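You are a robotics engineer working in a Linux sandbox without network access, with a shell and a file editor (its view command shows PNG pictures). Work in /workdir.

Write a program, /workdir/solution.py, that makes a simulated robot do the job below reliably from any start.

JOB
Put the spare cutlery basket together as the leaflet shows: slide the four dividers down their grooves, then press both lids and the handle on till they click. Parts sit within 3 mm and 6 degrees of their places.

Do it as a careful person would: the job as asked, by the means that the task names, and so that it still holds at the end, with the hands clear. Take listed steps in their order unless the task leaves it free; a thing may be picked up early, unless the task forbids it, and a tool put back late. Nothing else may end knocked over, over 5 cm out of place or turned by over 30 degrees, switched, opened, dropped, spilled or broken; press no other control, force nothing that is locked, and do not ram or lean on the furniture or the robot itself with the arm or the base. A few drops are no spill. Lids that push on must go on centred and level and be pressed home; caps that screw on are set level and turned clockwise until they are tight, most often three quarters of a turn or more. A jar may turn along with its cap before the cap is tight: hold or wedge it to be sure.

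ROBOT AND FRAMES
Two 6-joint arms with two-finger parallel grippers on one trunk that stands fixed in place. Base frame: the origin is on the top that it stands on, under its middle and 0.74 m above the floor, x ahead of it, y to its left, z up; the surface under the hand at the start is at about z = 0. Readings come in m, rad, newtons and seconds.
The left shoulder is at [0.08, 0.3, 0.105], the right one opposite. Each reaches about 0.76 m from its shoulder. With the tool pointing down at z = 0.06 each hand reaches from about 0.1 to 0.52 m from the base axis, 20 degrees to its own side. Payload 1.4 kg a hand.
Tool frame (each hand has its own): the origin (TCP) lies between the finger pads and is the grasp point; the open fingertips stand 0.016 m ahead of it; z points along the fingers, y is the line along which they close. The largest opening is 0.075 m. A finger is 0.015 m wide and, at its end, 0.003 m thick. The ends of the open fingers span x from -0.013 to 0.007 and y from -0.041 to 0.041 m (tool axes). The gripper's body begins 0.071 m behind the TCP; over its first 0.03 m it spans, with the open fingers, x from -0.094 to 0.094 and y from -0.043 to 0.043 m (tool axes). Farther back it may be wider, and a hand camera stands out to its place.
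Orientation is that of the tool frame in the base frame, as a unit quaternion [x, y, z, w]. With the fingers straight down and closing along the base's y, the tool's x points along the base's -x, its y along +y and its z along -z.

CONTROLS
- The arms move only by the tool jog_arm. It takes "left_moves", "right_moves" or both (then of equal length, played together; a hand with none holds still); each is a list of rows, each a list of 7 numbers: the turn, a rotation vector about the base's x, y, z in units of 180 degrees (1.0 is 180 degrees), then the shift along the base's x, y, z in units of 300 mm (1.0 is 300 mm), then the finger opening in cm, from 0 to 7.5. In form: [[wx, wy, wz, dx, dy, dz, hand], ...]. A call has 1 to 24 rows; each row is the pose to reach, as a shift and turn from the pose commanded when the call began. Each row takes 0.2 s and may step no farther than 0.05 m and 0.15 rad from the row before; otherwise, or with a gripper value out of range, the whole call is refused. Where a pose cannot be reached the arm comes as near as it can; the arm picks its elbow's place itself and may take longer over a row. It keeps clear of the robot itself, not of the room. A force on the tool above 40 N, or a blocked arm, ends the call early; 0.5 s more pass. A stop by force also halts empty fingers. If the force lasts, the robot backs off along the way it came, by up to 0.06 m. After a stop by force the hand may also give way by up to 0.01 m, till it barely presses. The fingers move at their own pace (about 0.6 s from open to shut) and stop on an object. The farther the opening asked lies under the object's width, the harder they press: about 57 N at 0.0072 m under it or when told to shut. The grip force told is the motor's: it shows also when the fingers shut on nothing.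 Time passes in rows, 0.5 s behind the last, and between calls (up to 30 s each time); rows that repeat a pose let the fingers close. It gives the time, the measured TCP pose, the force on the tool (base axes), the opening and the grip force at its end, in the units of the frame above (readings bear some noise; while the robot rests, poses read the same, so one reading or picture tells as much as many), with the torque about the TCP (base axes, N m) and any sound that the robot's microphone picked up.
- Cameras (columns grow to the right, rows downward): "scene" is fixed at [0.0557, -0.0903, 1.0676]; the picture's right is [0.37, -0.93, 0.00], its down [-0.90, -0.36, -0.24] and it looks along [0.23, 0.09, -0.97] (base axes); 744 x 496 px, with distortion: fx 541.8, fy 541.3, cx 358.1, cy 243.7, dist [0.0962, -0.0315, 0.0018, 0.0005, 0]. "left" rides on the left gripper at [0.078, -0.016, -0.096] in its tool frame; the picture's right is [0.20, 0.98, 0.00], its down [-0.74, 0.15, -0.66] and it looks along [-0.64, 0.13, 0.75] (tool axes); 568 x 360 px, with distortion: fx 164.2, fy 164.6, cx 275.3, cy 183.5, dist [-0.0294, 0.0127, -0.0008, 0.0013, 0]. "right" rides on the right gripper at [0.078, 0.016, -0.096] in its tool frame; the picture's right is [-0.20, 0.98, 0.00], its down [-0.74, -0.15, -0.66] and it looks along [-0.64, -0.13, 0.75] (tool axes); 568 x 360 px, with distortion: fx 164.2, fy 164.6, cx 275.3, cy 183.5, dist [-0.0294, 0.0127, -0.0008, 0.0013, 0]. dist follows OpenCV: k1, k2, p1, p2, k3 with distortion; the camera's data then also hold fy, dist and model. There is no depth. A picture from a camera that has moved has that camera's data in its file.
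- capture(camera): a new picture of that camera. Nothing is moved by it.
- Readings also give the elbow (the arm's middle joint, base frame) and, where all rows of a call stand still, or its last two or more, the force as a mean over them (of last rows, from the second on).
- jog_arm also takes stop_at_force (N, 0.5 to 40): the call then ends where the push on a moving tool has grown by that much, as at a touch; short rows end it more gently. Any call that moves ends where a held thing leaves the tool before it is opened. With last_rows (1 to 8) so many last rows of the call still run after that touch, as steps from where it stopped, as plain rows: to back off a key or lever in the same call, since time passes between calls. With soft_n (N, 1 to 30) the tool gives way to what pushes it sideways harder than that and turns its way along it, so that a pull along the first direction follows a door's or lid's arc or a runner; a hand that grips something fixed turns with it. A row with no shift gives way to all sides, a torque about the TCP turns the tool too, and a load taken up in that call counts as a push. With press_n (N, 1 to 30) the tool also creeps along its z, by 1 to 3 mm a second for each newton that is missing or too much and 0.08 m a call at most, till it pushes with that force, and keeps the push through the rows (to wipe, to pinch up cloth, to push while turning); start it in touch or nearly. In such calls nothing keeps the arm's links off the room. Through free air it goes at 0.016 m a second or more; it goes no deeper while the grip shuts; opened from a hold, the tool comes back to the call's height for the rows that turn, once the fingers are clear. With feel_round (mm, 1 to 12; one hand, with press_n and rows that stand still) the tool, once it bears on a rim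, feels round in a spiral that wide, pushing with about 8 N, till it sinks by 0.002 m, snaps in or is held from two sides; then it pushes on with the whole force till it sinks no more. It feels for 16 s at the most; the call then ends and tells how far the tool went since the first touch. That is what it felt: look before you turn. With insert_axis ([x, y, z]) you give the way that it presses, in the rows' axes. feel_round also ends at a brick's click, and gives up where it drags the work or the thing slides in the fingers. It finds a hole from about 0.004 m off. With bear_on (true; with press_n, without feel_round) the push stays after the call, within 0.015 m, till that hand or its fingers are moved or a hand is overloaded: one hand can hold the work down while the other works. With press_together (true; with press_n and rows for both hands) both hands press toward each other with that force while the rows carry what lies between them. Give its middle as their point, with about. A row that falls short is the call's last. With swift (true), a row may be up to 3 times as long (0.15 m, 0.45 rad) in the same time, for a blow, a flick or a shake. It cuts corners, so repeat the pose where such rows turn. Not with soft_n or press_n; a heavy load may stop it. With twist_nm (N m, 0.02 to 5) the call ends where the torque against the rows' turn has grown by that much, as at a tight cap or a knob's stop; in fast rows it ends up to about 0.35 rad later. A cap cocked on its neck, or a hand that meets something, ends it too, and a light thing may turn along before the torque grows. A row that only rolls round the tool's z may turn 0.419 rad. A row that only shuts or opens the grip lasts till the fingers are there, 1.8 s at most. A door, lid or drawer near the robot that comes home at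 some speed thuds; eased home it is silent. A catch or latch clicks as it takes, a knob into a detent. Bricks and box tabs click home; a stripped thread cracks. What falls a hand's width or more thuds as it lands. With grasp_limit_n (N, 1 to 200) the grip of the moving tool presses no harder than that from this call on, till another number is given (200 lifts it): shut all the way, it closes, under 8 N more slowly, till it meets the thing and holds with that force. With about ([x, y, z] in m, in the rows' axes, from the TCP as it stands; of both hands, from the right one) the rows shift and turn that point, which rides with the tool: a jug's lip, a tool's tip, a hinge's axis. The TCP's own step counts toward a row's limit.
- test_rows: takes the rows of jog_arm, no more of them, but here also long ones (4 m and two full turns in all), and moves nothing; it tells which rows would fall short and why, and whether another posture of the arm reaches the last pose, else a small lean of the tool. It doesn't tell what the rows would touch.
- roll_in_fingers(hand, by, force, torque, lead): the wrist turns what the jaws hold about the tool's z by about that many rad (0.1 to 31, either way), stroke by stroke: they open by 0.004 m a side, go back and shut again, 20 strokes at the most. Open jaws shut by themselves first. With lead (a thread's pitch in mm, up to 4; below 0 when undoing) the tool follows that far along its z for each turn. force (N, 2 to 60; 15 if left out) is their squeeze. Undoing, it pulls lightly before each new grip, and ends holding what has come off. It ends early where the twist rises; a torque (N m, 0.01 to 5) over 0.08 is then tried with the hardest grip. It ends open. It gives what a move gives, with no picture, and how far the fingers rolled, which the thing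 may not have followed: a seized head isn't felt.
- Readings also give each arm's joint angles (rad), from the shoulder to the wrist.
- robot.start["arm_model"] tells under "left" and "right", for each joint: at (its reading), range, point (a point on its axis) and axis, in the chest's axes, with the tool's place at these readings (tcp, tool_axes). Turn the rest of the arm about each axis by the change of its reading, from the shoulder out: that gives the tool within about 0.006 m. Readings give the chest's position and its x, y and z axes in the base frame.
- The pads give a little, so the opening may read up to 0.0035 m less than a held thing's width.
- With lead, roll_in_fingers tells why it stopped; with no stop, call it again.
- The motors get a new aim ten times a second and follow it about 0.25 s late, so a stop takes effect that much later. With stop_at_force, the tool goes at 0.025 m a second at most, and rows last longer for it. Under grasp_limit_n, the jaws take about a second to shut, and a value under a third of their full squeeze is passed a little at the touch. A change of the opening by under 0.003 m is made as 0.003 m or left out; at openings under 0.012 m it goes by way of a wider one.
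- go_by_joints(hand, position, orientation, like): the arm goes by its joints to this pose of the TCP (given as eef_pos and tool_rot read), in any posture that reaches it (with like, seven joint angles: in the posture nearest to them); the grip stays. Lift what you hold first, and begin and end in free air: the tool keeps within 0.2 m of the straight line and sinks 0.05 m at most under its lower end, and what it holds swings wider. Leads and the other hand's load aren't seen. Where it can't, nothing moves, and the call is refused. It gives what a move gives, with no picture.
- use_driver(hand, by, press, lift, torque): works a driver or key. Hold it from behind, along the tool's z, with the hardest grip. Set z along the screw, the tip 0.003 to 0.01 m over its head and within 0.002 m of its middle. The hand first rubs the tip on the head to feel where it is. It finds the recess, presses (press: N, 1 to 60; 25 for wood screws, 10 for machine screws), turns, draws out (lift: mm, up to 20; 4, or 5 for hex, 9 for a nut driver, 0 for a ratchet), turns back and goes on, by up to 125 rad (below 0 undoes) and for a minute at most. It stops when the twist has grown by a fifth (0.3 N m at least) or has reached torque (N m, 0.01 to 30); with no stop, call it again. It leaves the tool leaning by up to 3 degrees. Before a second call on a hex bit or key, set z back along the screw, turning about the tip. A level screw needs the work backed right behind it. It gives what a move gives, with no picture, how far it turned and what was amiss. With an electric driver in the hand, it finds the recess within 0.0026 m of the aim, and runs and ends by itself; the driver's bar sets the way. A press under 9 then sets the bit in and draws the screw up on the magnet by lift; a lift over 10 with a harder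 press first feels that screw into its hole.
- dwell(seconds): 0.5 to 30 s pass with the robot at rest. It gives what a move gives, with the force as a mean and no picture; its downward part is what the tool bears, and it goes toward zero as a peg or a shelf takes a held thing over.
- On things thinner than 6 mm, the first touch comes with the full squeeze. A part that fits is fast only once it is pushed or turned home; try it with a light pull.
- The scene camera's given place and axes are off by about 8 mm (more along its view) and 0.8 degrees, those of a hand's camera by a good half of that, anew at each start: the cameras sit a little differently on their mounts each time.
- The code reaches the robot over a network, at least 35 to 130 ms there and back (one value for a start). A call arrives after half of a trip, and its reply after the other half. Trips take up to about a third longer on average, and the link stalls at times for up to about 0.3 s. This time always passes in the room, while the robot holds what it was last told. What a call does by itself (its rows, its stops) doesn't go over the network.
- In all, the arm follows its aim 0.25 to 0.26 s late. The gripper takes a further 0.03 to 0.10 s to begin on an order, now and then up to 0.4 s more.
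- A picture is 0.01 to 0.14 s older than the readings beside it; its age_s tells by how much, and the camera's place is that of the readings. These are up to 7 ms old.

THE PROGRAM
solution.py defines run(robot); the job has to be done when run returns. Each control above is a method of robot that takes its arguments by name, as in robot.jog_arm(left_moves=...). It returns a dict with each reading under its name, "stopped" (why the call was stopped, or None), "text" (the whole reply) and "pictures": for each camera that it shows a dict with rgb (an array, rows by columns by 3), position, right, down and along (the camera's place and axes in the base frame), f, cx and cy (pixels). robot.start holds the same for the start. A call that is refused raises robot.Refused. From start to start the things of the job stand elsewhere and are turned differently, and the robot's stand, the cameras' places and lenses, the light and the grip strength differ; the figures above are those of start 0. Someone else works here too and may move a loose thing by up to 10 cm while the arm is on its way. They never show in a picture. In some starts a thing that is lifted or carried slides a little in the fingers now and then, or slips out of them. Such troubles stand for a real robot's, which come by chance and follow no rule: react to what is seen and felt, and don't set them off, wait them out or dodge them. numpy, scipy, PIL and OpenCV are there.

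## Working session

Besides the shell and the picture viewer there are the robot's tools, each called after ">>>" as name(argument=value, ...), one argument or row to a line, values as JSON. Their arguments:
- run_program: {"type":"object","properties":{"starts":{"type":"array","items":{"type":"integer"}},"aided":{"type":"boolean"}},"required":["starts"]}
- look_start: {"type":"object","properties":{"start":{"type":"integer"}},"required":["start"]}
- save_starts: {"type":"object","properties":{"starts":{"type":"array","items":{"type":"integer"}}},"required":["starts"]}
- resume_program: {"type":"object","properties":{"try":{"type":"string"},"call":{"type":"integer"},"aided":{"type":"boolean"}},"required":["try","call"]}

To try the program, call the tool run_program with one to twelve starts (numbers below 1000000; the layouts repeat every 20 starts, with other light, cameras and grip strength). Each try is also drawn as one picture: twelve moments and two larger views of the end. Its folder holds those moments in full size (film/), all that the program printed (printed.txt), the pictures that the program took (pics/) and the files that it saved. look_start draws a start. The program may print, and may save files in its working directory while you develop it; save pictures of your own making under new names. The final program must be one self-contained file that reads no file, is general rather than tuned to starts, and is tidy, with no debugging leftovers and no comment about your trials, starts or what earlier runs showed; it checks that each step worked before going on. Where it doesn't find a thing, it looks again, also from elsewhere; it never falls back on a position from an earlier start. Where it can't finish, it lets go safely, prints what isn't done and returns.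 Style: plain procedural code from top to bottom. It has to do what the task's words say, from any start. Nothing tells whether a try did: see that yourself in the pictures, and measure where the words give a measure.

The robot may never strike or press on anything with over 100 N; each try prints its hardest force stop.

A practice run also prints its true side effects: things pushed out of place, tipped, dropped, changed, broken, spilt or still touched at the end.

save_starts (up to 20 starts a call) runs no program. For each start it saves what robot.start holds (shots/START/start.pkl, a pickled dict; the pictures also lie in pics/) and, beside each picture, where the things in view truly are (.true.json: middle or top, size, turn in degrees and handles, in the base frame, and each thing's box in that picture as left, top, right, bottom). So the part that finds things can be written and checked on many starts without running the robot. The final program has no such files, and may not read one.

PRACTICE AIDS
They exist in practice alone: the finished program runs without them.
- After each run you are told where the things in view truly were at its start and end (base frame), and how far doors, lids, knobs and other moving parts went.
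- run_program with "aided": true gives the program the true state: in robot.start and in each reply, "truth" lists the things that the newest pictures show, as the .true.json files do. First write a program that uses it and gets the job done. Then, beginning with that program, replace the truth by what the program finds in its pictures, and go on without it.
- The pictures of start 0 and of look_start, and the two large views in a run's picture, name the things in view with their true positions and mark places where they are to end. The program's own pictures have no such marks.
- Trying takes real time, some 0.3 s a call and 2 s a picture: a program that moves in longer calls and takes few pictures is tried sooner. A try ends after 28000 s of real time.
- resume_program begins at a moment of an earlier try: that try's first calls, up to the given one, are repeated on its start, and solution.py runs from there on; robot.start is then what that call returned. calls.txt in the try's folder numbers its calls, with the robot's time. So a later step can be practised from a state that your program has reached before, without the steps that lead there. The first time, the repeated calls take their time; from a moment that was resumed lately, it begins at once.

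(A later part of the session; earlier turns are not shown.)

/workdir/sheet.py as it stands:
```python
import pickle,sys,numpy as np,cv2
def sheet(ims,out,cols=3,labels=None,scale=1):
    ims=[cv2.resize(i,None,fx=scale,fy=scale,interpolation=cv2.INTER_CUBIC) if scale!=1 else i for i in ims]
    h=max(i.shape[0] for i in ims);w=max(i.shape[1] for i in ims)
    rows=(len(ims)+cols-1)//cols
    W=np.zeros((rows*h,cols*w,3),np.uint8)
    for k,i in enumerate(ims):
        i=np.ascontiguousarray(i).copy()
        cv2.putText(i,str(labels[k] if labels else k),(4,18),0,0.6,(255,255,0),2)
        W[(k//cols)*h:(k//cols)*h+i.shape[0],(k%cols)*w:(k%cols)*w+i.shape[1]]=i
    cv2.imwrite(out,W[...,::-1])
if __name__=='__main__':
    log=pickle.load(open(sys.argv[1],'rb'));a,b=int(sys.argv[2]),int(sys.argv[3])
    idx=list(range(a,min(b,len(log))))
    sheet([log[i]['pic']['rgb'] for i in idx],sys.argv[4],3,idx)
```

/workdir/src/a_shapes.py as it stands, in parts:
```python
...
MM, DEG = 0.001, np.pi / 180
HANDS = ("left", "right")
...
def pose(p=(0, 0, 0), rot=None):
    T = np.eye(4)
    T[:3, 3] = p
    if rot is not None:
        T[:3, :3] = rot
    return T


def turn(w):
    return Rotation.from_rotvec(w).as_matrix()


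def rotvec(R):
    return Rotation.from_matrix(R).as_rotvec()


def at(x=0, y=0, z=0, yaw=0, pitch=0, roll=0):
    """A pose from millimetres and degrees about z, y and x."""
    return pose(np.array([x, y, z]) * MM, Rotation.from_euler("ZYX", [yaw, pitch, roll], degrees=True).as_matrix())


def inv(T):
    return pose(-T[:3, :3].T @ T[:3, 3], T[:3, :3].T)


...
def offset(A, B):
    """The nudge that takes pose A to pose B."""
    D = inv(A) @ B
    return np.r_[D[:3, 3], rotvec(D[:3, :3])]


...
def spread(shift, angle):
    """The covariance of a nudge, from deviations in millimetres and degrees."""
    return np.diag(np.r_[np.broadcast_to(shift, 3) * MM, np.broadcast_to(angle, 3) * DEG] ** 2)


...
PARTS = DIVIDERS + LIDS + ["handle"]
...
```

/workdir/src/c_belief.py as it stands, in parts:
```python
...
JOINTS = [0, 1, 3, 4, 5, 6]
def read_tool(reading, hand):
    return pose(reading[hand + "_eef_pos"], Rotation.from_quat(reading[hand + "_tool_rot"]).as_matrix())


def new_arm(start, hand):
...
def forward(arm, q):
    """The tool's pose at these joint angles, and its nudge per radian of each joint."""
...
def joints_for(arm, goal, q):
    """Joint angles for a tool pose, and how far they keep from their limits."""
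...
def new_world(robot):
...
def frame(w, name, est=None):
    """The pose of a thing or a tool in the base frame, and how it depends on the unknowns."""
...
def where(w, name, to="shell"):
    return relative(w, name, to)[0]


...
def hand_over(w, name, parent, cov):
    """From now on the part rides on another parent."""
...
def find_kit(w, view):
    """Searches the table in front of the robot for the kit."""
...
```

```bash
cd /workdir && cat > reach.py <<'E'
for f in 'a_shapes b_see c_belief'.split(): exec(open(f'src/{f}.py').read())
import pickle
np.set_printoptions(precision=2,suppress=True,linewidth=220)
st=pickle.load(open('shots/4/start.pkl','rb'));A={h:new_arm(st,h) for h in HANDS}
print(A['left']['range'])
def tool(x,y,z,yaw,pitch): return at(x,y,z,yaw,180-pitch)
def mg(h,S,T):
    a=A[h];q=joints_for(a,tool(350,300 if h=='left' else -300,150,-45 if h=='left' else 45,20),a['zero'])[0]
    q,m=joints_for(a,at(S[0],S[1],22)@T,q);j=np.minimum(q-a['range'][:,0],a['range'][:,1]-q).argmin();return '%5.2f/%d'%(m,j)
Ls=[(243,-115),(243,35),(293,-115),(293,35)]
for pitch in(20,30,40):
  print('div pitch',pitch)
  for S in Ls: print(S,[mg('left',S,tool(*p,-90,pitch)) for p in[(50,365,76),(50,365,180),(50,200,76),(50,200,180),(-27,36,180),(27,36,180),(-27,-36,180),(27,-36,180),(27,-36,95),(-27,-36,95)]])
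for pitch in(10,20,30):
  print('lid pitch',pitch)
  for S in Ls: print(S,[mg('right',S,tool(*p,90,pitch)) for p in[(35,-280,28),(125,-280,28),(35,-280,135),(125,-280,135),(-27,0,135),(27,0,135),(27,0,60),(27,80,110),(-27,80,110),(-27,-80,110)]])
for pitch in(10,20,30,40):
  print('handle pitch',pitch)
  for S in Ls: print(S,[mg('left',S,tool(*p,-90,pitch)) for p in[(145,240,97),(145,240,205),(0,0,205),(0,30,205),(0,0,120),(0,-100,170),(0,100,170)]])
E
python3 reach.py
```

```text
[[-2.58  3.02]
 [-1.54  2.06]
 [ 0.03  3.05]
 [-1.54  1.54]
 [ 0.03  3.11]
 [-2.06  2.06]]
div pitch 20
(243, -115) [' 0.35/3', '-0.06/3', ' 0.54/3', ' 0.12/3', ' 0.10/3', '-0.03/3', '-1.00/3', '-1.00/3', ' 0.18/3', ' 0.32/3']
(243, 35) [' 0.00/5', '-0.27/3', ' 0.37/3', '-0.04/3', ' 0.19/3', ' 0.15/3', ' 0.20/3', ' 0.14/3', ' 0.50/3', ' 0.55/3']
(293, -115) [' 0.35/3', '-0.07/3', ' 0.49/3', ' 0.06/3', '-0.02/3', '-1.00/3', '-1.00/3', '-1.00/3', '-1.00/3', ' 0.20/3']
(293, 35) [' 0.08/5', '-0.27/3', ' 0.37/3', '-0.05/3', ' 0.15/3', ' 0.09/3', ' 0.14/3', ' 0.05/3', ' 0.43/3', ' 0.50/3']
div pitch 30
(243, -115) [' 0.33/3', '-0.08/3', ' 0.67/3', ' 0.26/3', ' 0.39/3', ' 0.31/3', ' 0.23/3', '-1.00/3', ' 0.57/3', ' 0.65/3']
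(243, 35) ['-0.13/5', '-0.38/3', ' 0.37/3', '-0.05/3', ' 0.33/3', ' 0.29/3', ' 0.40/3', ' 0.35/3', ' 0.69/3', ' 0.74/3']
(293, -115) [' 0.34/3', '-0.08/3', ' 0.62/3', ' 0.19/3', ' 0.31/3', ' 0.18/3', '-1.00/3', '-1.00/3', ' 0.44/3', ' 0.57/3']
(293, 35) ['-0.05/5', '-0.39/3', ' 0.37/3', '-0.05/3', ' 0.30/3', ' 0.24/3', ' 0.35/3', ' 0.27/3', ' 0.63/3', ' 0.70/3']
div pitch 40
(243, -115) [' 0.28/3', '-0.13/3', ' 0.80/3', ' 0.39/3', ' 0.65/3', ' 0.58/3', ' 0.60/3', ' 0.50/3', ' 0.88/3', ' 0.95/3']
(243, 35) ['-0.28/5', '-0.51/3', ' 0.33/3', '-0.08/3', ' 0.48/3', ' 0.44/3', ' 0.60/3', ' 0.55/3', ' 0.89/3', ' 0.94/3']
(293, -115) [' 0.30/3', '-0.12/3', ' 0.74/3', ' 0.33/3', ' 0.59/3', ' 0.49/3', ' 0.51/3', ' 0.35/3', ' 0.78/3', ' 0.88/3']
(293, 35) ['-0.19/5', '-0.52/3', ' 0.34/3', '-0.07/3', ' 0.44/3', ' 0.39/3', ' 0.56/3', ' 0.48/3', ' 0.82/3', ' 0.89/3']
lid pitch 10
(243, -115) [' 0.13/5', ' 0.23/5', ' 0.00/3', ' 0.01/3', ' 0.21/3', ' 0.19/3', ' 0.49/3', ' 0.28/3', ' 0.32/3', ' 0.23/3']
(243, 35) [' 0.54/3', ' 0.52/3', ' 0.11/3', ' 0.10/3', ' 0.15/3', ' 0.08/3', ' 0.40/3', '-1.00/3', ' 0.02/3', ' 0.32/3']
(293, -115) [' 0.19/5', ' 0.26/5', ' 0.02/3', '-0.05/3', ' 0.20/3', ' 0.16/3', ' 0.46/3', ' 0.22/3', ' 0.28/3', ' 0.25/3']
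(293, 35) [' 0.55/3', ' 0.46/3', ' 0.12/3', ' 0.04/3', ' 0.08/3', '-0.05/3', ' 0.32/3', '-1.00/3', '-1.00/3', ' 0.29/3']
lid pitch 20
(243, -115) ['-0.01/5', ' 0.12/5', '-0.09/3', '-0.08/3', ' 0.32/3', ' 0.30/3', ' 0.60/3', ' 0.45/3', ' 0.49/3', ' 0.27/3']
(243, 35) [' 0.55/3', ' 0.53/3', ' 0.12/3', ' 0.11/3', ' 0.37/3', ' 0.31/3', ' 0.62/3', ' 0.27/3', ' 0.36/3', ' 0.48/3']
(293, -115) [' 0.08/5', ' 0.17/5', '-0.07/3', '-0.14/3', ' 0.31/3', ' 0.27/3', ' 0.57/3', ' 0.39/3', ' 0.45/3', ' 0.29/3']
(293, 35) [' 0.56/3', ' 0.47/3', ' 0.13/3', ' 0.05/3', ' 0.32/3', ' 0.23/3', ' 0.54/3', ' 0.09/3', ' 0.28/3', ' 0.45/3']
lid pitch 30
(243, -115) ['-0.15/5', ' 0.01/5', '-0.20/3', '-0.19/3', ' 0.42/3', ' 0.41/3', ' 0.71/3', ' 0.61/3', ' 0.65/3', ' 0.29/3']
(243, 35) [' 0.54/3', ' 0.53/3', ' 0.10/3', ' 0.10/3', ' 0.59/3', ' 0.54/3', ' 0.83/3', ' 0.57/3', ' 0.65/3', ' 0.64/3']
(293, -115) ['-0.05/5', ' 0.06/5', '-0.18/3', '-0.26/3', ' 0.41/3', ' 0.37/3', ' 0.67/3', ' 0.56/3', ' 0.62/3', ' 0.32/3']
(293, 35) [' 0.53/5', ' 0.47/3', ' 0.12/3', ' 0.05/3', ' 0.54/3', ' 0.46/3', ' 0.76/3', ' 0.47/3', ' 0.58/3', ' 0.61/3']
handle pitch 10
(243, -115) [' 0.23/3', '-0.34/3', '-1.00/3', '-1.00/3', '-1.00/3', '-1.00/3', '-0.01/3']
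(243, 35) [' 0.22/3', '-0.26/3', '-0.12/3', '-0.09/3', ' 0.26/3', '-0.20/3', ' 0.05/3']
(293, -115) [' 0.12/3', '-1.00/3', '-1.00/3', '-1.00/3', '-1.00/3', '-1.00/3', '-0.11/3']
(293, 35) [' 0.15/3', '-0.47/3', '-0.20/3', '-0.15/3', ' 0.22/3', '-1.00/3', ' 0.04/3']
handle pitch 20
(243, -115) [' 0.33/3', '-0.18/3', '-1.00/3', '-1.00/3', ' 0.27/3', '-1.00/3', ' 0.21/3']
(243, 35) [' 0.21/3', '-0.27/3', ' 0.07/3', ' 0.07/3', ' 0.43/3', ' 0.14/3', ' 0.15/3']
(293, -115) [' 0.23/3', '-1.00/3', '-1.00/3', '-1.00/3', ' 0.14/3', '-1.00/3', ' 0.14/3']
(293, 35) [' 0.14/3', '-0.46/3', ' 0.00/3', ' 0.01/3', ' 0.38/3', ' 0.03/3', ' 0.13/3']
handle pitch 30
(243, -115) [' 0.43/3', '-0.05/3', ' 0.13/3', ' 0.21/3', ' 0.57/3', '-1.00/3', ' 0.42/3']
(243, 35) [' 0.18/3', '-0.29/3', ' 0.25/3', ' 0.22/3', ' 0.59/3', ' 0.41/3', ' 0.24/3']
(293, -115) [' 0.33/3', '-0.29/3', '-1.00/3', ' 0.08/3', ' 0.49/3', '-1.00/3', ' 0.36/3']
(293, 35) [' 0.12/3', '-0.47/3', ' 0.19/3', ' 0.17/3', ' 0.55/3', ' 0.33/3', ' 0.22/3']
handle pitch 40
(243, -115) [' 0.52/3', ' 0.06/3', ' 0.49/3', ' 0.51/3', ' 0.85/3', ' 0.38/3', ' 0.63/3']
(243, 35) [' 0.13/3', '-0.34/3', ' 0.43/3', ' 0.38/3', ' 0.77/3', ' 0.66/3', ' 0.32/3']
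(293, -115) [' 0.42/3', '-0.09/3', ' 0.39/3', ' 0.42/3', ' 0.78/3', '-1.00/2', ' 0.57/3']
(293, 35) [' 0.07/3', '-0.50/3', ' 0.38/3', ' 0.33/3', ' 0.72/3', ' 0.59/3', ' 0.30/3']
```

```bash
cd /workdir && cat > src/d_move.py <<'E'

# ---------------------------------------------------------------- moving and looking

OTHER = {"left": "right", "right": "left"}
INWARD = {"left": -90, "right": 90}


def tool_at(x, y, z, yaw, lean):
    """A tool that points down, turned by yaw, with its fingers leaning away from its camera."""
    return at(x, y, z, yaw, 180 - lean)


def raised(T, x=0, y=0, z=0):
    return at(x, y, z) @ T


def joints_to(w, hand, goal):
    """The joint readings at which the tool truly has this pose (shell's frame), and their room to the limits."""
    arm = w["arms"][hand]
    q = joints_for(arm, w["est"]["shell"] @ goal, arm["q"] + w["est"][hand])[0] - w["est"][hand]
    room = np.minimum(q - arm["range"][:, 0], arm["range"][:, 1] - q).min()
    reached = np.abs(offset(forward(arm, q + w["est"][hand])[0], w["est"]["shell"] @ goal)).max() < 1e-3
    return q, room if reached else -1


def as_read(w, hand, goal):
    """What the robot will read when the tool truly has this pose in the shell's frame."""
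    arm, goal = w["arms"][hand], w["est"]["shell"] @ goal
    q = joints_for(arm, goal, arm["q"] + w["est"][hand])[0]
    return forward(arm, q - w["est"][hand])[0] @ inv(forward(arm, q)[0]) @ goal


def drive(w, hand, goals, opening=None, step=25, hold=2, **options):
    """Commands the tool in straight lines through poses as the robot reads them. False if it was stopped."""
    arm = w["arms"][hand]
    arm["opening"] = arm["opening"] if opening is None else opening
    path, T, q = [], arm["command"], arm["q"]
    for goal in goals:
        shift, spin = goal[:3, 3] - T[:3, 3], rotvec(goal[:3, :3] @ T[:3, :3].T)
        count = int(max(np.linalg.norm(shift) / (step * MM), np.linalg.norm(spin) / 0.09)) + 1
        for share in np.arange(1, count + 1) / count:
            row = pose(T[:3, 3] + share * shift, turn(share * spin) @ T[:3, :3])
            angles, room = joints_for(arm, row, q)
            if room > -1:
                q = angles
            if room < 0.015:
                row = forward(arm, np.clip(q, arm["range"][:, 0] + 0.015, arm["range"][:, 1] - 0.015))[0]
            path.append(row)
        path.append(path[-1])
        T = goal
    path += [path[-1]] * (hold - 1)
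    for first in range(0, len(path), 24):
        T, part = arm["command"], path[first:first + 24]
        rows = [[*rotvec(row[:3, :3] @ T[:3, :3].T) / np.pi, *(row[:3, 3] - T[:3, 3]) / 0.3,
                 min(arm["opening"], 75) / 10] for row in part]
        reply = w["reading"] = w["robot"].jog_arm(**{hand + "_moves": rows}, **options)
        arm["q"] = joints_for(arm, read_tool(reply, hand), np.array(reply[hand + "_joint angles"])[JOINTS])[0]
        if reply["stopped"] or "out of reach" in reply["text"]:
            arm["command"] = read_tool(reply, hand)
            return False
        arm["command"] = part[-1]
    return True


def go(w, hand, *goals, **options):
    return drive(w, hand, [as_read(w, hand, goal) for goal in goals], **options)


def grip(w, hand, opening, **options):
    drive(w, hand, [w["arms"][hand]["command"]], opening=opening, **options)
    return 1000 * w["reading"][hand + "_finger_gap"]


def look(w, hand, sharp=False):
    return match(w, snap(w, hand), sharp)

E
cat > src/z_dev.py <<'E'

# ---- development hooks
import pickle, time, copy
np.set_printoptions(precision=1, suppress=True, linewidth=220)
LOG=[]; T00=time.time()
def six(d): return np.r_[d[:3]*1e3,d[3:]/DEG]
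def six_of(T): return np.r_[T[:3,3]*1e3,rotvec(T[:3,:3])/DEG]
def bare(w): return copy.deepcopy({k:v for k,v in w.items() if k not in('robot','reading')}|dict(reading={k:v for k,v in w['reading'].items() if k not in('pictures',)}))
_snap,_match,_drive,_run=snap,match,drive,run
def snap(w,hand):
    v=_snap(w,hand); LOG.append(dict(h=hand,w=bare(w),view=dict(v,image=np.uint8(v['image']+.5)))); return v
def match(w,view,*a,**k):
    T0=where(w,view['hand']); t=time.time(); f=_match(w,view,*a,**k); LOG[-1]['after']=bare(w); LOG[-1]['fits']=f
    held=[n for n in PARTS if w['parent'][n] in HANDS]
    print('  look',len(LOG)-1,view['hand'],'%.1fs'%(time.time()-t),'jump',six(offset(T0,where(w,view['hand']))),f and ' '.join('%s%s:%.2f'%(n[0],n[-1] if n[-1].isdigit() else '',x[0]) for n,x in f.items() if x[1]>150),*[(n,six_of(where(w,n))) for n in held])
    return f
def drive(w,hand,goals,*a,**k):
    ok=_drive(w,hand,goals,*a,**k); r=w['reading']; T=read_tool(r,hand); G=goals[-1]
    print(' ',hand[0],'t%.0f'%r['t'],six_of(where(w,hand))[:3],'lag',np.r_[(T[:3,3]-G[:3,3])*1e3,rotvec(T[:3,:3]@G[:3,:3].T)/DEG],'F',r[hand+'_contact_force'],'gap',r[hand+'_finger_gap'],r[hand+'_grip_force'],{k:v for k,v in r.items() if 'sound' in k and v} or '', '' if ok else r['text'])
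    return ok
def run(robot):
    try: _run(robot)
    finally: pickle.dump(LOG,open('log.pkl','wb')); print('real time',time.time()-T00,'cpu',time.process_time())
E
cat > src/e_exp.py <<'E'

def begin(robot):
    w = new_world(robot)
    for hand in HANDS:
        x, y, _ = w["arms"][hand]["command"][:3, 3] / MM
        side = 1 if hand == "left" else -1
        drive(w, hand, [tool_at(x, y, 145, 0, 8), tool_at(x, y, 200, 0, 25), tool_at(300, side * 200, 230, -side * 55, 30)])
    print('kit', find_kit(w, snap(w, "left")), six_of(w['est']['shell']))
    look(w, "right", True)
    return w

def run(robot):
    w = begin(robot)
    name, hand = "divider 1", "left"
    hold = tool_at(0, 0, 75, -90, 25)
    go(w, hand, where(w, name) @ raised(hold, y=15, z=55), opening=66)
    look(w, hand, True)
    go(w, hand, where(w, name) @ raised(hold, z=25))
    look(w, hand, True)
    go(w, hand, where(w, name) @ hold, step=10)
    look(w, hand, True)
    print(six(offset(where(w, name) @ hold, where(w, hand))))
    print(grip(w, hand, 0, grasp_limit_n=25))
    hand_over(w, name, hand, spread((1.5, 0.7, 0.5), 1))
    look(w, hand, True)
    T = where(w, hand)
    go(w, hand, raised(T, z=32), step=10)
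    look(w, hand, True)
    go(w, hand, raised(T, x=-65, z=32), tool_at(-15, 180, 180, -90, 25))
    look(w, hand, True)
    go(w, "right", tool_at(-20, -90, 150, 70, 40))
    for y, z in ((100, 130), (60, 130)):
        go(w, hand, at(0, y, z) @ where(w, hand, name))
        look(w, hand, True); look(w, "right", True)
    seat = at(27.5, 36, 4)
    for z in (110, 98, 93):
        go(w, hand, raised(seat, z=z - 4) @ where(w, hand, name))
        look(w, hand, True); look(w, "right", True)
    for z in (88, 80, 70, 55, 38):
        go(w, hand, raised(seat, z=z - 4) @ where(w, hand, name), step=5)
    look(w, hand, True); look(w, "right", True)
    grip(w, hand, 60); print(w['reading']['text'])
    hand_over(w, name, "shell", spread((1, 1, 20), 1))
    go(w, hand, raised(where(w, hand), z=40))
    look(w, hand, True); look(w, "right", True)
E
cat > build.sh <<'E'
#!/bin/sh
cd /workdir/src && cat a_shapes.py b_see.py c_belief.py d_move.py "$@" > ../solution.py
E
chmod +x build.sh && ./build.sh e_exp.py z_dev.py && python3 -c "import solution"
```

```text
(no output)
```

>>> run_program(
  starts=[4],
)

```text
start 4: the program ran to its end; ended at 95 s after 43 calls; force stops 0; side effects: none; picture: runs/007_start4/film.png
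truly, at the start (base frame, m): basket divider middle [0.293, 0.185, 0.061], turned -90.0 degrees; basket divider middle [0.293, 0.24, 0.061], turned -90.0 degrees; basket divider middle [0.293, 0.295, 0.061], turned -90.0 degrees; basket divider middle [0.293, 0.35, 0.061], turned -90.0 degrees; grid lid middle [0.278, -0.295, 0.035], turned -90.0 degrees; grid lid middle [0.368, -0.295, 0.035], turned -90.0 degrees; bow handle middle [0.388, 0.225, 0.073], turned -90.0 degrees; basket kit board middle [0.313, -0.015, 0.022], turned -90.0 degrees; basket shell middle [0.243, -0.015, 0.067], turned -90.0 degrees; basket leaflet middle [0.595, -0.005, 0.133], turned -90.0 degrees
truly, at the end (base frame, m): basket divider middle [0.293, 0.185, 0.061], turned -90.0 degrees; basket divider middle [0.293, 0.24, 0.061], turned -90.0 degrees; basket divider middle [0.293, 0.295, 0.061], turned -90.0 degrees; basket divider middle [0.27, 0.021, 0.065], turned -90.0 degrees; grid lid middle [0.278, -0.295, 0.035], turned -90.0 degrees; grid lid middle [0.368, -0.295, 0.035], turned -90.0 degrees; bow handle middle [0.388, 0.225, 0.073], turned -90.0 degrees; basket shell middle [0.243, -0.014, 0.067], turned -90.0 degrees; basket kit board middle [0.313, -0.015, 0.022], turned -90.0 degrees; basket leaflet middle [0.595, -0.005, 0.133], turned -90.0 degrees
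5.8] lag [ 0.2 -0.  -1.8  0.3 -0.1  0.3] F [1.1, -2.0, 2.2] gap 0.0486 23.3  
  look 16 left 1.1s jump [-0.1 -0.3 -0.3  0.  -0.   0. ] s:0.81 b:0.78 d1:0.92 l2:0.93 h:0.80 ('divider 1', array([26.9, 36.3, 92.1,  0.3,  0.2,  0.3]))
  look 17 right 1.0s jump [ 0.  0. -0. -0.  0. -0.] s:0.69 b:0.76 d1:0.84 l2:0.78 h:0.93 ('divider 1', array([27. , 36.1, 91.8,  0.4,  0.2,  0.3]))
  l t80 [ 27.   34.7 161.1] lag [-0.3  0.3 -1.5  0.4  0.3  0.3] F [0.9, -1.5, 0.5] gap 0.0486 23.0  
  l t81 [ 27.   35.1 152.9] lag [-0.2  0.7 -1.7  0.4  0.3  0.3] F [1.0, -1.2, 1.3] gap 0.0486 22.4  
  l t83 [ 27.8  34.8 143.8] lag [ 0.5  0.4 -0.9  0.3  0.2  0.4] F [1.9, -1.8, 0.5] gap 0.0486 22.8  
  l t84 [ 27.2  34.9 128.6] lag [-0.   0.5 -1.1  0.3  0.2  0.4] F [1.1, -1.7, 1.1] gap 0.0486 22.9  
  l t86 [ 26.6  35.  111.4] lag [-0.6  0.7 -1.2  0.3  0.2  0.4] F [1.0, -1.3, 0.6] gap 0.0486 22.8  
  look 18 left 2.3s jump [-0.3  1.1  0.4 -0.1  0.  -0. ] s:0.81 b:0.65 d1:0.82 l2:0.86 h:0.57 ('divider 1', array([27.3, 35.8, 36.5,  0.6,  0.1,  0.9]))
  look 19 right 0.9s jump [ 0. -0. -0. -0.  0. -0.] s:0.65 b:0.76 d1:0.91 l2:0.78 h:0.96 ('divider 1', array([27.3, 35.8, 36.5,  0.6,  0.2,  0.7]))
  l t91 [ 27.9  34.3 111.2] lag [-0.5  0.4 -1.2  0.1  0.2  0. ] F [0.7, -1.9, 0.2] gap 0.0597 0.0  
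t: 91.0
left_eef_pos: [0.2688, 0.012, 0.1386]
left_tool_rot: [0.677, 0.7, -0.151, 0.17]
left_contact_force: [0.7, -1.9, 0.2]
left_mean force: [0.91, -1.46, 0.5]
left_wrist_torque: [0.04, -0.01, 0.0]
left_finger_gap: 0.0597
left_grip_force: 0.0
left_joint angles: [0.894, 0.099, 0.0, 1.681, 0.976, 1.318, -0.593]
left_elbow: [0.0889, 0.2639, 0.3678]
right_eef_pos: [0.2245, -0.1048, 0.1708]
right_tool_rot: [-0.552, 0.764, 0.183, 0.281]
right_contact_force: [-0.2, 0.7, 0.4]
right_mean force: [0.88, 0.25, 0.67]
right_wrist_torque: [-0.04, -0.01, 0.03]
right_finger_gap: 0.0751
right_grip_force: 0.0
right_joint angles: [0.756, -0.482, 0.0, 2.101, 0.89, 1.293, -0.405]
right_elbow: [-0.0151, -0.3699, 0.3391]
left joints allow a turn about the tool's z of: [1.396, -2.793]
chest position: [-0.0001, -0.0001, 0.105]
chest axes: [[1.0, 0.0, 0.0], [0.0, 1.0, 0.0], [0.0, 0.0, 1.0]]
  l t92 [ 27.   32.9 150.8] lag [-0.9 -1.3 -0.4 -0.2 -0.  -0. ] F [0.0, 1.6, -1.7] gap 0.0597 0.1  
  look 20 left 2.1s jump [ 1.1  0.7 -0.8 -0.  -0.1 -0.2] s:0.75 b:0.70 d1:0.46 l1:0.90 l2:0.90 h:0.67
  look 21 right 1.0s jump [ 0. -0. -0. -0.  0.  0.] s:0.66 b:0.77 d1:0.32 l2:0.77 h:0.96
real time 101.55037355422974 cpu 54.765293847
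```

```bash
cd /workdir && cat runs/007_start4/printed.txt | head -60; cat > sh2.py <<'E'
import pickle,sys,numpy as np,cv2
from sheet import sheet
# usage: run ids out [crop x0 y0 x1 y1 scale cols]
log=pickle.load(open(sys.argv[1]+'/log.pkl','rb'))
ids=eval('np.r_['+sys.argv[2]+']');ids=[i for i in ids if i<len(log)]
a=list(map(float,sys.argv[4:])) or [0,0,568,270,1,3]
x0,y0,x1,y1=map(int,a[:4])
sheet([np.uint8(255*(log[i]['view']['image'][y0:y1,x0:x1]/255.)**.8) for i in ids],sys.argv[3],int(a[5]),['%d%s'%(i,log[i]['h'][0]) for i in ids],a[4])
E
python3 sh2.py runs/007_start4 0:22 v/a.png
```

```text
  l t5 [ 19.6 201.  208. ] lag [-0.4  1.   0.   0.1 -0.3  0.3] F [-2.3, 2.4, -3.4] gap 0.0751 0.0  
  r t10 [  21.  -200.3  207.7] lag [ 1.  -0.3 -0.3 -0.2  0.1 -0.2] F [1.1, -0.1, -0.2] gap 0.0751 0.1  
kit True [243.1 -21.5  22.    0.    0.    1. ]
  look 1 right 1.9s jump [ 3.5 -2.5 -3.5 -1.3 -1.3  1.3] s:0.77 b:0.79 d4:0.84 l1:0.76 l2:0.86 h:0.94
  l t33 [ 65.6 383.5 129.8] lag [15.7  3.6  0.2  1.5 -3.8  0.2] F [-0.2, -1.5, 0.3] gap 0.0659 0.1  
  look 2 left 1.8s jump [-2.4  2.1 -0.3 -0.3 -1.3  0.1] s:0.83 b:0.82 d1:0.93 d2:0.90 d3:0.67 d4:0.72 l2:0.91 h:0.91
  l t37 [ 52.  367.3  98.7] lag [ 1.8  1.2 -1.4 -0.1  0.2 -0.1] F [1.1, 2.4, 0.7] gap 0.0659 0.0  
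  look 3 left 1.2s jump [ 1.2  0.5 -0.6 -0.3  0.2 -0.2] s:0.78 b:0.84 d1:0.89 d2:0.85 d3:0.76 d4:0.91 l2:0.90 h:0.88
  l t40 [ 51.8 365.7  75.3] lag [ 1.9  0.2  0.3 -0.   0.   0.1] F [1.2, 1.0, 1.2] gap 0.0659 0.0  
  look 4 left 1.4s jump [ 0.1  0.1 -0.3 -0.  -0.1  0.1] s:0.82 b:0.83 d1:0.87 d2:0.63 d3:0.88 h:0.79
[-0.6  1.4 -0.3  0.   0.1  0.1]
  l t43 [ 51.4 365.8  75.1] lag [ 1.4  0.1 -0.1 -0.   0.   0.1] F [0.3, 0.4, 0.5] gap 0.0486 22.9  
48.599999999999994
  look 5 left 1.4s jump [-0.1  0.  -0.1  0.   0.   0.1] s:0.78 b:0.82 d1:0.86 d2:0.57 d3:0.87 h:0.77 ('divider 1', array([ 50.6, 364.6,   0.6,  -1.5,   0.3,  -0.1]))
  l t46 [ 50.8 365.7 104.5] lag [-0.1  0.6 -2.8 -0.2  0.2  0.1] F [0.1, 0.9, -1.3] gap 0.0486 22.1  
  look 6 left 1.2s jump [ 0.2  0.1  0.4  0.  -0.  -0.1] s:0.77 b:0.82 d1:0.91 d2:0.89 d3:0.89 d4:0.91 l2:0.87 h:0.90 ('divider 1', array([ 49.5, 365.3,  29.3,  -0.3,   0.5,  -0.1]))
  l t52 [-15.3 179.6 180.4] lag [-0.3 -0.4  0.4  0.2  0.3 -0.1] F [-0.6, 2.2, -2.5] gap 0.0486 22.6  
  look 7 left 2.1s jump [ 3.4  1.6  1.1 -0.6  0.9 -0.1] s:0.88 b:0.75 d1:0.93 d3:0.88 d4:0.85 l2:0.88 h:0.90 ('divider 1', array([-14.6, 184.5, 103.7,   1.2,   0.1,   0. ]))
  r t56 [-19.4 -89.5 149.9] lag [ 0.5  0.5 -0.1  0.   0.   0.2] F [1.9, 0.7, 1.5] gap 0.0751 0.1  
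  l t58 [  0.3  98.3 204.3] lag [ 0.6  0.1 -0.3 -0.   0.1 -0.2] F [0.0, 1.1, -1.3] gap 0.0486 22.5  
  look 8 left 2.1s jump [ 1.1  0.6 -0.1 -0.2  0.4 -0. ] s:0.76 b:0.78 d1:0.92 h:0.89 ('divider 1', array([  0.6, 101.3, 130.2,  -0.2,  -0.2,   0.3]))
  look 9 right 2.1s jump [ 2.6  3.8 -2.5 -0.1  0.2 -0.1] s:0.70 b:0.76 d1:0.69 l2:0.77 h:0.94 ('divider 1', array([  0.6, 101.2, 130.1,  -0.2,  -0.2,   0.3]))
  l t64 [ -0.3  58.9 203.8] lag [-0.3  1.6 -0.3  0.  -0.   0.2] F [-1.5, 3.4, -4.2] gap 0.0486 23.1  
  look 10 left 2.2s jump [ 0.6  0.4  0.2 -0.   0.3  0.1] s:0.77 b:0.74 d1:0.91 l2:0.85 h:0.76 ('divider 1', array([ -0.5,  62. , 129.8,   0.2,  -0. ,  -0.1]))
  look 11 right 1.2s jump [ 0. -0. -0.  0.  0. -0.] s:0.70 b:0.77 d1:0.76 l2:0.78 h:0.95 ('divider 1', array([ -0.5,  61.9, 129.7,   0.3,  -0. ,  -0.1]))
  l t69 [ 25.8  35.6 181.9] lag [-1.5  2.4 -2.2  0.5  0.1 -0. ] F [-1.4, 1.3, -1.1] gap 0.0486 22.3  
  look 12 left 1.1s jump [-0.8 -0.7  0.2  0.2  0.   0.2] s:0.80 b:0.81 d1:0.92 l2:0.91 ('divider 1', array([ 24.1,  37.5, 108.3,   0.7,  -0. ,  -0.5]))
  look 13 right 1.2s jump [ 0.  0. -0. -0.  0. -0.] s:0.70 b:0.77 d1:0.81 l2:0.77 h:0.93 ('divider 1', array([ 24.3,  37.4, 108.1,   0.8,   0.1,  -0.5]))
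  l t72 [ 27.   33.9 169.1] lag [-0.4  0.1 -3.5  0.6  0.3 -0.1] F [0.8, -2.3, 1.2] gap 0.0486 23.0  
  look 14 left 1.3s jump [ 0.   0.2  0.3 -0.   0.  -0. ] s:0.81 b:0.74 d1:0.93 l2:0.92 h:0.78 ('divider 1', array([26.2, 36.2, 94.9,  0.9,  0.3,  0.2]))
  look 15 right 1.0s jump [ 0.  0. -0. -0.  0. -0.] s:0.69 b:0.77 d1:0.83 l2:0.77 h:0.93 ('divider 1', array([26.3, 36. , 94.8,  1. ,  0.3,  0.1]))
  l t76 [ 27.6  34.2 165.8] lag [ 0.2 -0.  -1.8  0.3 -0.1  0.3] F [1.1, -2.0, 2.2] gap 0.0486 23.3  
  look 16 left 1.1s jump [-0.1 -0.3 -0.3  0.  -0.   0. ] s:0.81 b:0.78 d1:0.92 l2:0.93 h:0.80 ('divider 1', array([26.9, 36.3, 92.1,  0.3,  0.2,  0.3]))
  look 17 right 1.0s jump [ 0.  0. -0. -0.  0. -0.] s:0.69 b:0.76 d1:0.84 l2:0.78 h:0.93 ('divider 1', array([27. , 36.1, 91.8,  0.4,  0.2,  0.3]))
  l t80 [ 27.   34.7 161.1] lag [-0.3  0.3 -1.5  0.4  0.3  0.3] F [0.9, -1.5, 0.5] gap 0.0486 23.0  
  l t81 [ 27.   35.1 152.9] lag [-0.2  0.7 -1.7  0.4  0.3  0.3] F [1.0, -1.2, 1.3] gap 0.0486 22.4  
  l t83 [ 27.8  34.8 143.8] lag [ 0.5  0.4 -0.9  0.3  0.2  0.4] F [1.9, -1.8, 0.5] gap 0.0486 22.8  
  l t84 [ 27.2  34.9 128.6] lag [-0.   0.5 -1.1  0.3  0.2  0.4] F [1.1, -1.7, 1.1] gap 0.0486 22.9  
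  l t86 [ 26.6  35.  111.4] lag [-0.6  0.7 -1.2  0.3  0.2  0.4] F [1.0, -1.3, 0.6] gap 0.0486 22.8  
  look 18 left 2.3s jump [-0.3  1.1  0.4 -0.1  0.  -0. ] s:0.81 b:0.65 d1:0.82 l2:0.86 h:0.57 ('divider 1', array([27.3, 35.8, 36.5,  0.6,  0.1,  0.9]))
  look 19 right 0.9s jump [ 0. -0. -0. -0.  0. -0.] s:0.65 b:0.76 d1:0.91 l2:0.78 h:0.96 ('divider 1', array([27.3, 35.8, 36.5,  0.6,  0.2,  0.7]))
  l t91 [ 27.9  34.3 111.2] lag [-0.5  0.4 -1.2  0.1  0.2  0. ] F [0.7, -1.9, 0.2] gap 0.0597 0.0  
t: 91.0
left_eef_pos: [0.2688, 0.012, 0.1386]
left_tool_rot: [0.677, 0.7, -0.151, 0.17]
left_contact_force: [0.7, -1.9, 0.2]
left_mean force: [0.91, -1.46, 0.5]
left_wrist_torque: [0.04, -0.01, 0.0]
left_finger_gap: 0.0597
left_grip_force: 0.0
left_joint angles: [0.894, 0.099, 0.0, 1.681, 0.976, 1.318, -0.593]
left_elbow: [0.0889, 0.2639, 0.3678]
right_eef_pos: [0.2245, -0.1048, 0.1708]
right_tool_rot: [-0.552, 0.764, 0.183, 0.281]
right_contact_force: [-0.2, 0.7, 0.4]
right_mean force: [0.88, 0.25, 0.67]
right_wrist_torque: [-0.04, -0.01, 0.03]
right_finger_gap: 0.0751
right_grip_force: 0.0
right_joint angles: [0.756, -0.482, 0.0, 2.101, 0.89, 1.293, -0.405]
```

View /workdir/v/a.png

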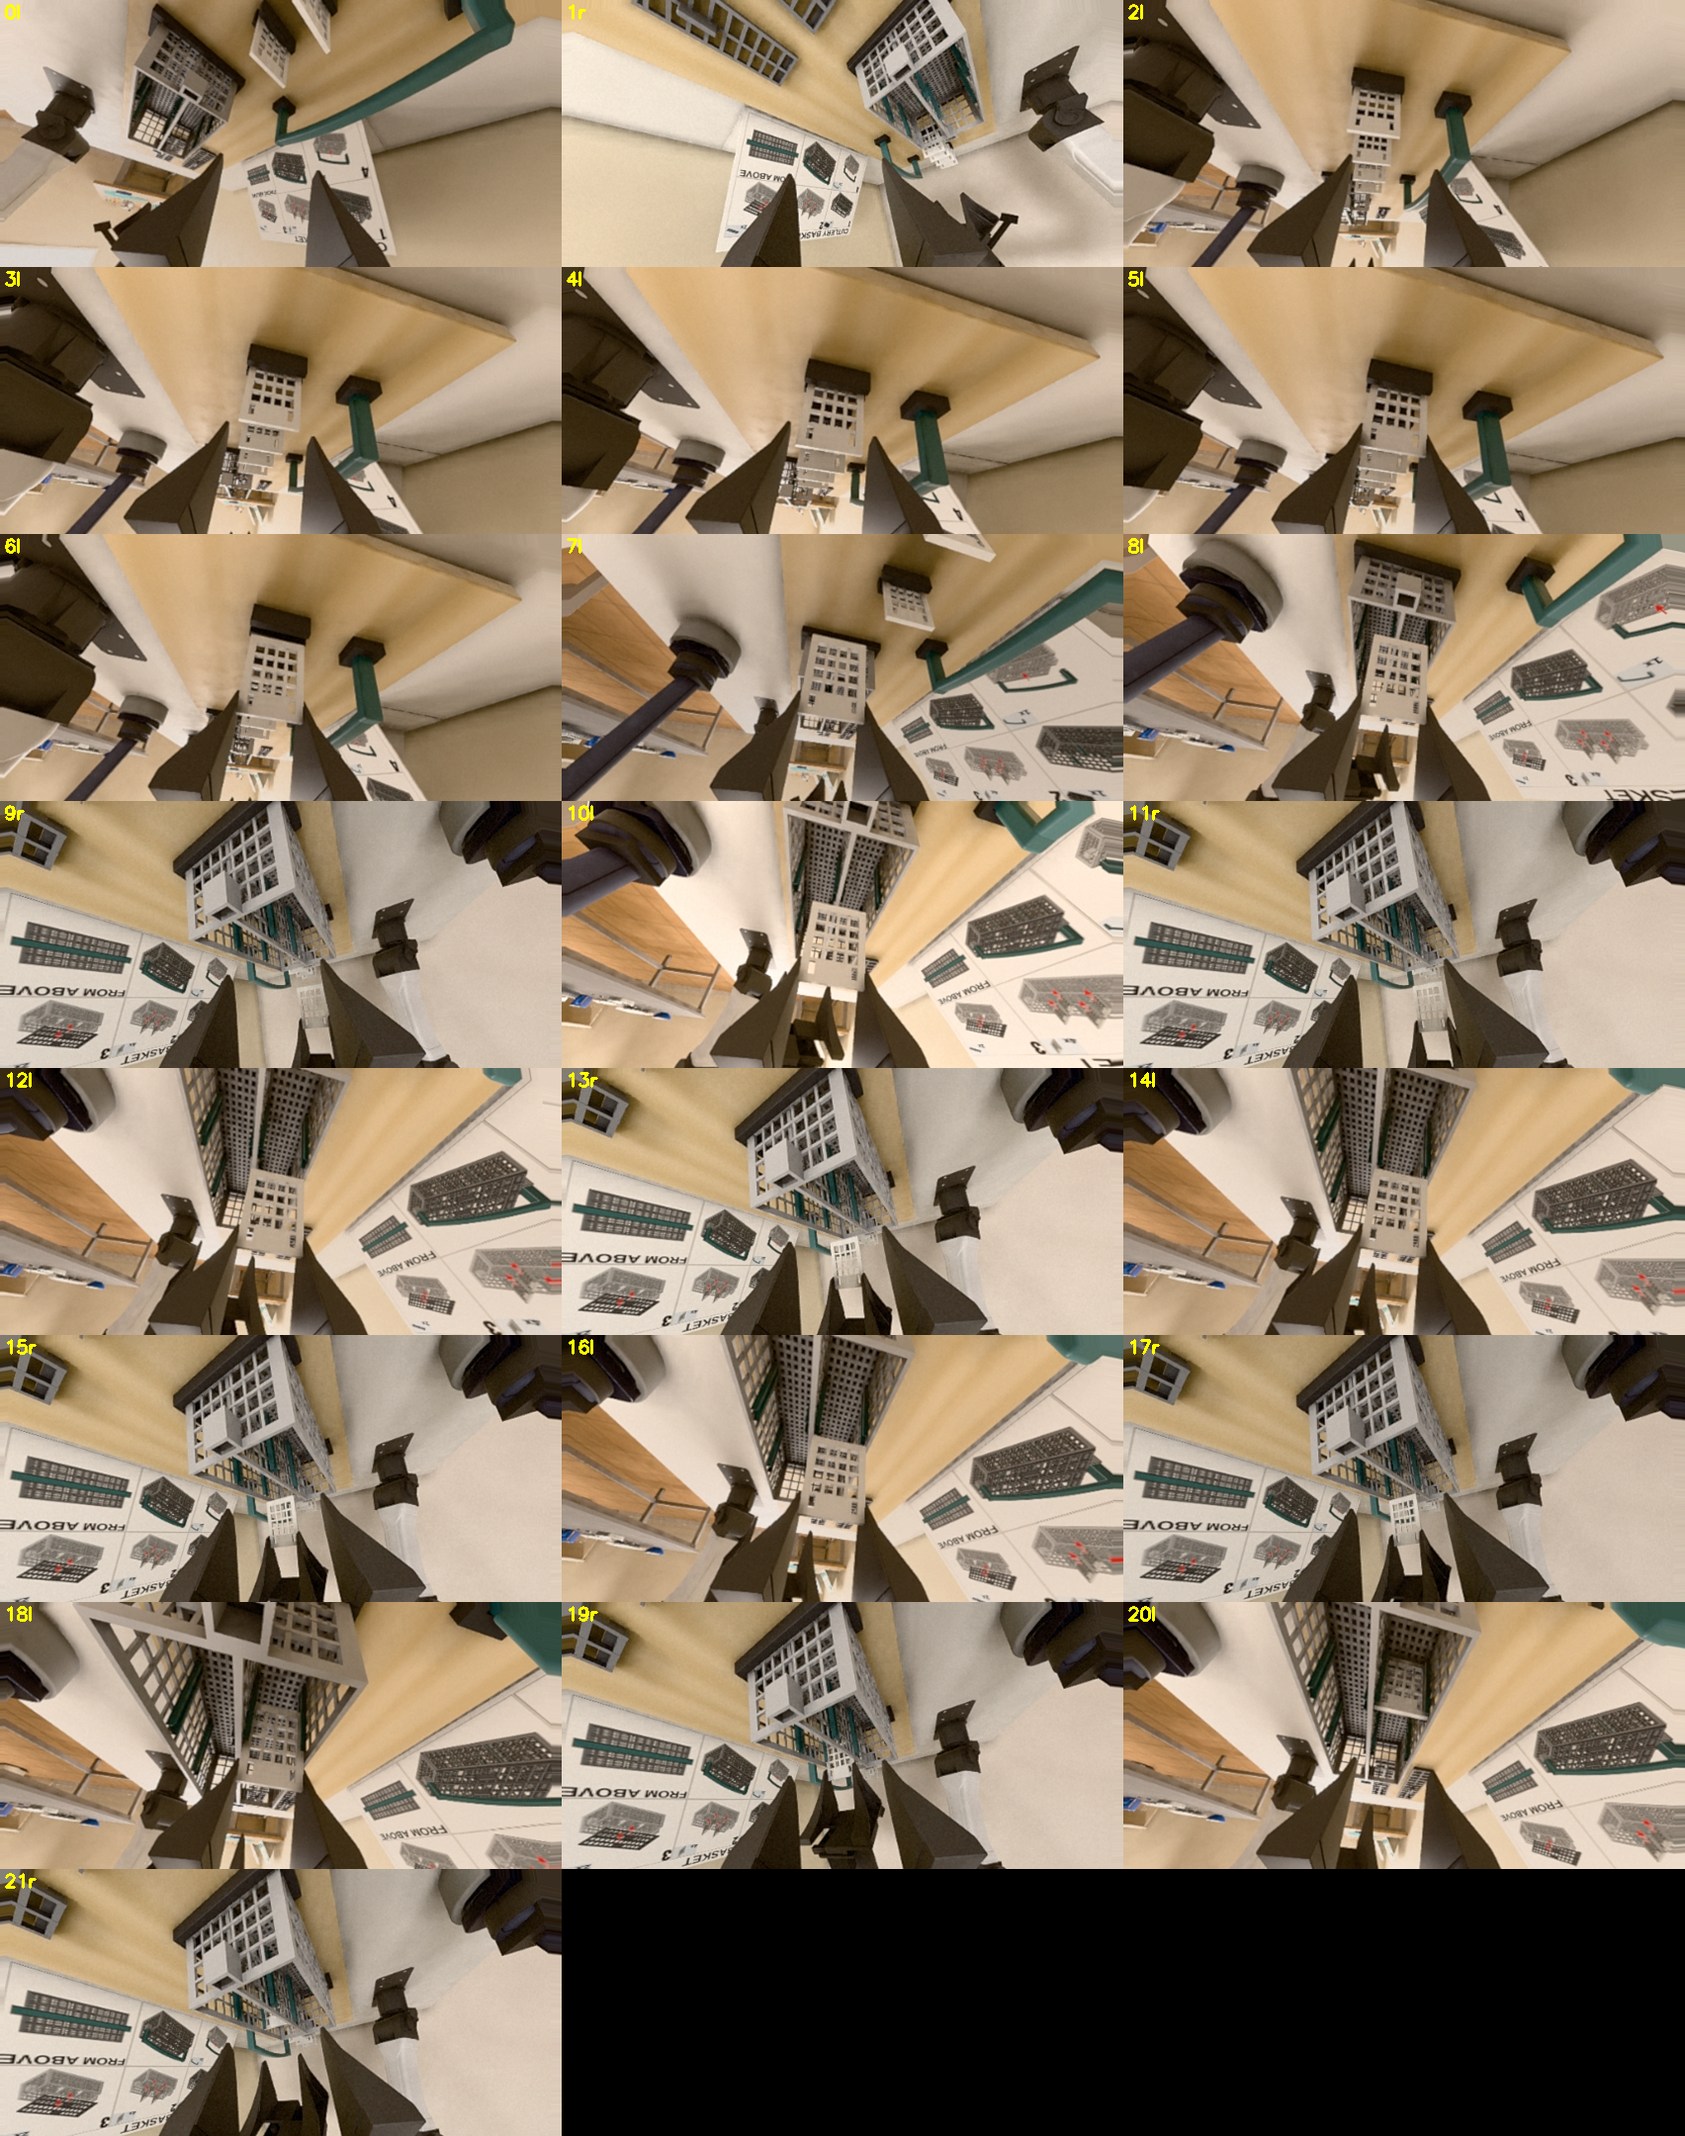

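```bash
cd /workdir && python3 - <<'E'
s=open('src/e_exp.py').read()
s=s[:s.index('def run')]+'''def run(robot):
    w = begin(robot)
    name, hand = "lid 1", "right"
    hold = tool_at(0, 0, 30.5, 90, 15)
    go(w, hand, where(w, name) @ raised(hold, z=70), opening=30)
    look(w, hand, True)
    go(w, hand, where(w, name) @ raised(hold, z=20))
    look(w, hand, True)
    go(w, hand, where(w, name) @ hold, step=10)
    look(w, hand, True)
    print(six(offset(where(w, name) @ hold, where(w, hand))))
    print(grip(w, hand, 0))
    hand_over(w, name, hand, spread((1.5, 0.7, 0.5), 1))
    look(w, hand, True)
    go(w, hand, raised(where(w, hand), z=105))
    look(w, hand, True)
    go(w, hand, at(40, -130, 115) @ where(w, hand, name))
    look(w, hand, True)
    go(w, "left", tool_at(125, 60, 190, -90, 40), tool_at(125, -70, 170, -90, 45), tool_at(125, -70, 85, -90, 45))
    look(w, "left", True)
    go(w, "left", tool_at(130, -70, 95, -75, 45))
    look(w, "left", True)
    go(w, "left", tool_at(125, -70, 170, -90, 45), tool_at(60, 130, 190, -90, 30), tool_at(-10, 130, 150, -70, 25))
    seat = at(-27.5, 0, 83.3)
    for z in (110, 98, 94, 92):
        go(w, hand, raised(seat, z=z - 83.3) @ where(w, hand, name))
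        look(w, hand, True); look(w, "left", True)
    H = where(w, hand, name)
    for z in (88, 84, 80, 70, 60, 50, 40, 30):
        go(w, hand, raised(seat, z=z - 83.3) @ H, step=5)
        if z in (80, 60, 30): look(w, hand, True); look(w, "left", True); print(w['reading']['text'])
    go(w, hand, seat @ H, step=10)
    grip(w, hand, 30)
    hand_over(w, name, "shell", spread(1, 1))
    go(w, hand, raised(where(w, hand), z=40))
    look(w, hand, True); look(w, "left", True)
    go(w, hand, tool_at(0, -200, 170, 70, 25))

    name, hand = "handle", "left"
    hold = tool_at(0, 30, 101, -90, 25)
    go(w, hand, tool_at(60, 200, 190, -90, 25), where(w, name) @ raised(hold, z=50), opening=45)
    look(w, hand, True)
    go(w, hand, where(w, name) @ hold, step=10)
    look(w, hand, True)
    print(six(offset(where(w, name) @ hold, where(w, hand))))
    print(grip(w, hand, 0))
    hand_over(w, name, hand, spread((1.5, 0.7, 0.5), 1))
    look(w, hand, True)
    go(w, hand, raised(where(w, hand), z=30))
    look(w, hand, True)
    H = where(w, hand, name)
    go(w, hand, at(110, 120, 70) @ H, at(110, 40, 110) @ H, at(30, 0, 112) @ H)
    look(w, hand, True)
    go(w, "right", tool_at(-40, -130, 125, 45, 40)); look(w, "right", True)
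    go(w, "right", tool_at(-50, -70, 135, 70, 40)); look(w, "right", True)
    go(w, "right", tool_at(-40, -130, 135, 45, 25)); look(w, "right", True)
    for z in (105, 97, 93, 92):
        go(w, hand, at(0, 0, z) @ where(w, hand, name))
        look(w, hand, True); look(w, "right", True)
    H = where(w, hand, name)
    for z in (87, 80, 70, 60, 50, 40, 30, 20):
        go(w, hand, at(0, 0, z) @ H, step=5)
        if z in (80, 60, 20): look(w, hand, True); look(w, "right", True)
    go(w, hand, at(0, 0, 66) @ H, step=10)
    grip(w, hand, 45)
    hand_over(w, name, "shell", spread(1, 1))
    go(w, hand, raised(where(w, hand), z=40))
    look(w, hand, True); look(w, "right", True)
'''
open('src/e_exp.py','w').write(s)
s=open('src/z_dev.py').read()
s=s.replace("{k:v for k,v in r.items() if 'sound' in k and v} or ''","[l for l in r['text'].split('\\n') if not l.startswith(('t:','left','right','chest'))] or ''")
open('src/z_dev.py','w').write(s)
E
./build.sh e_exp.py z_dev.py && python3 -c "import solution"
```

```text
(no output)
```

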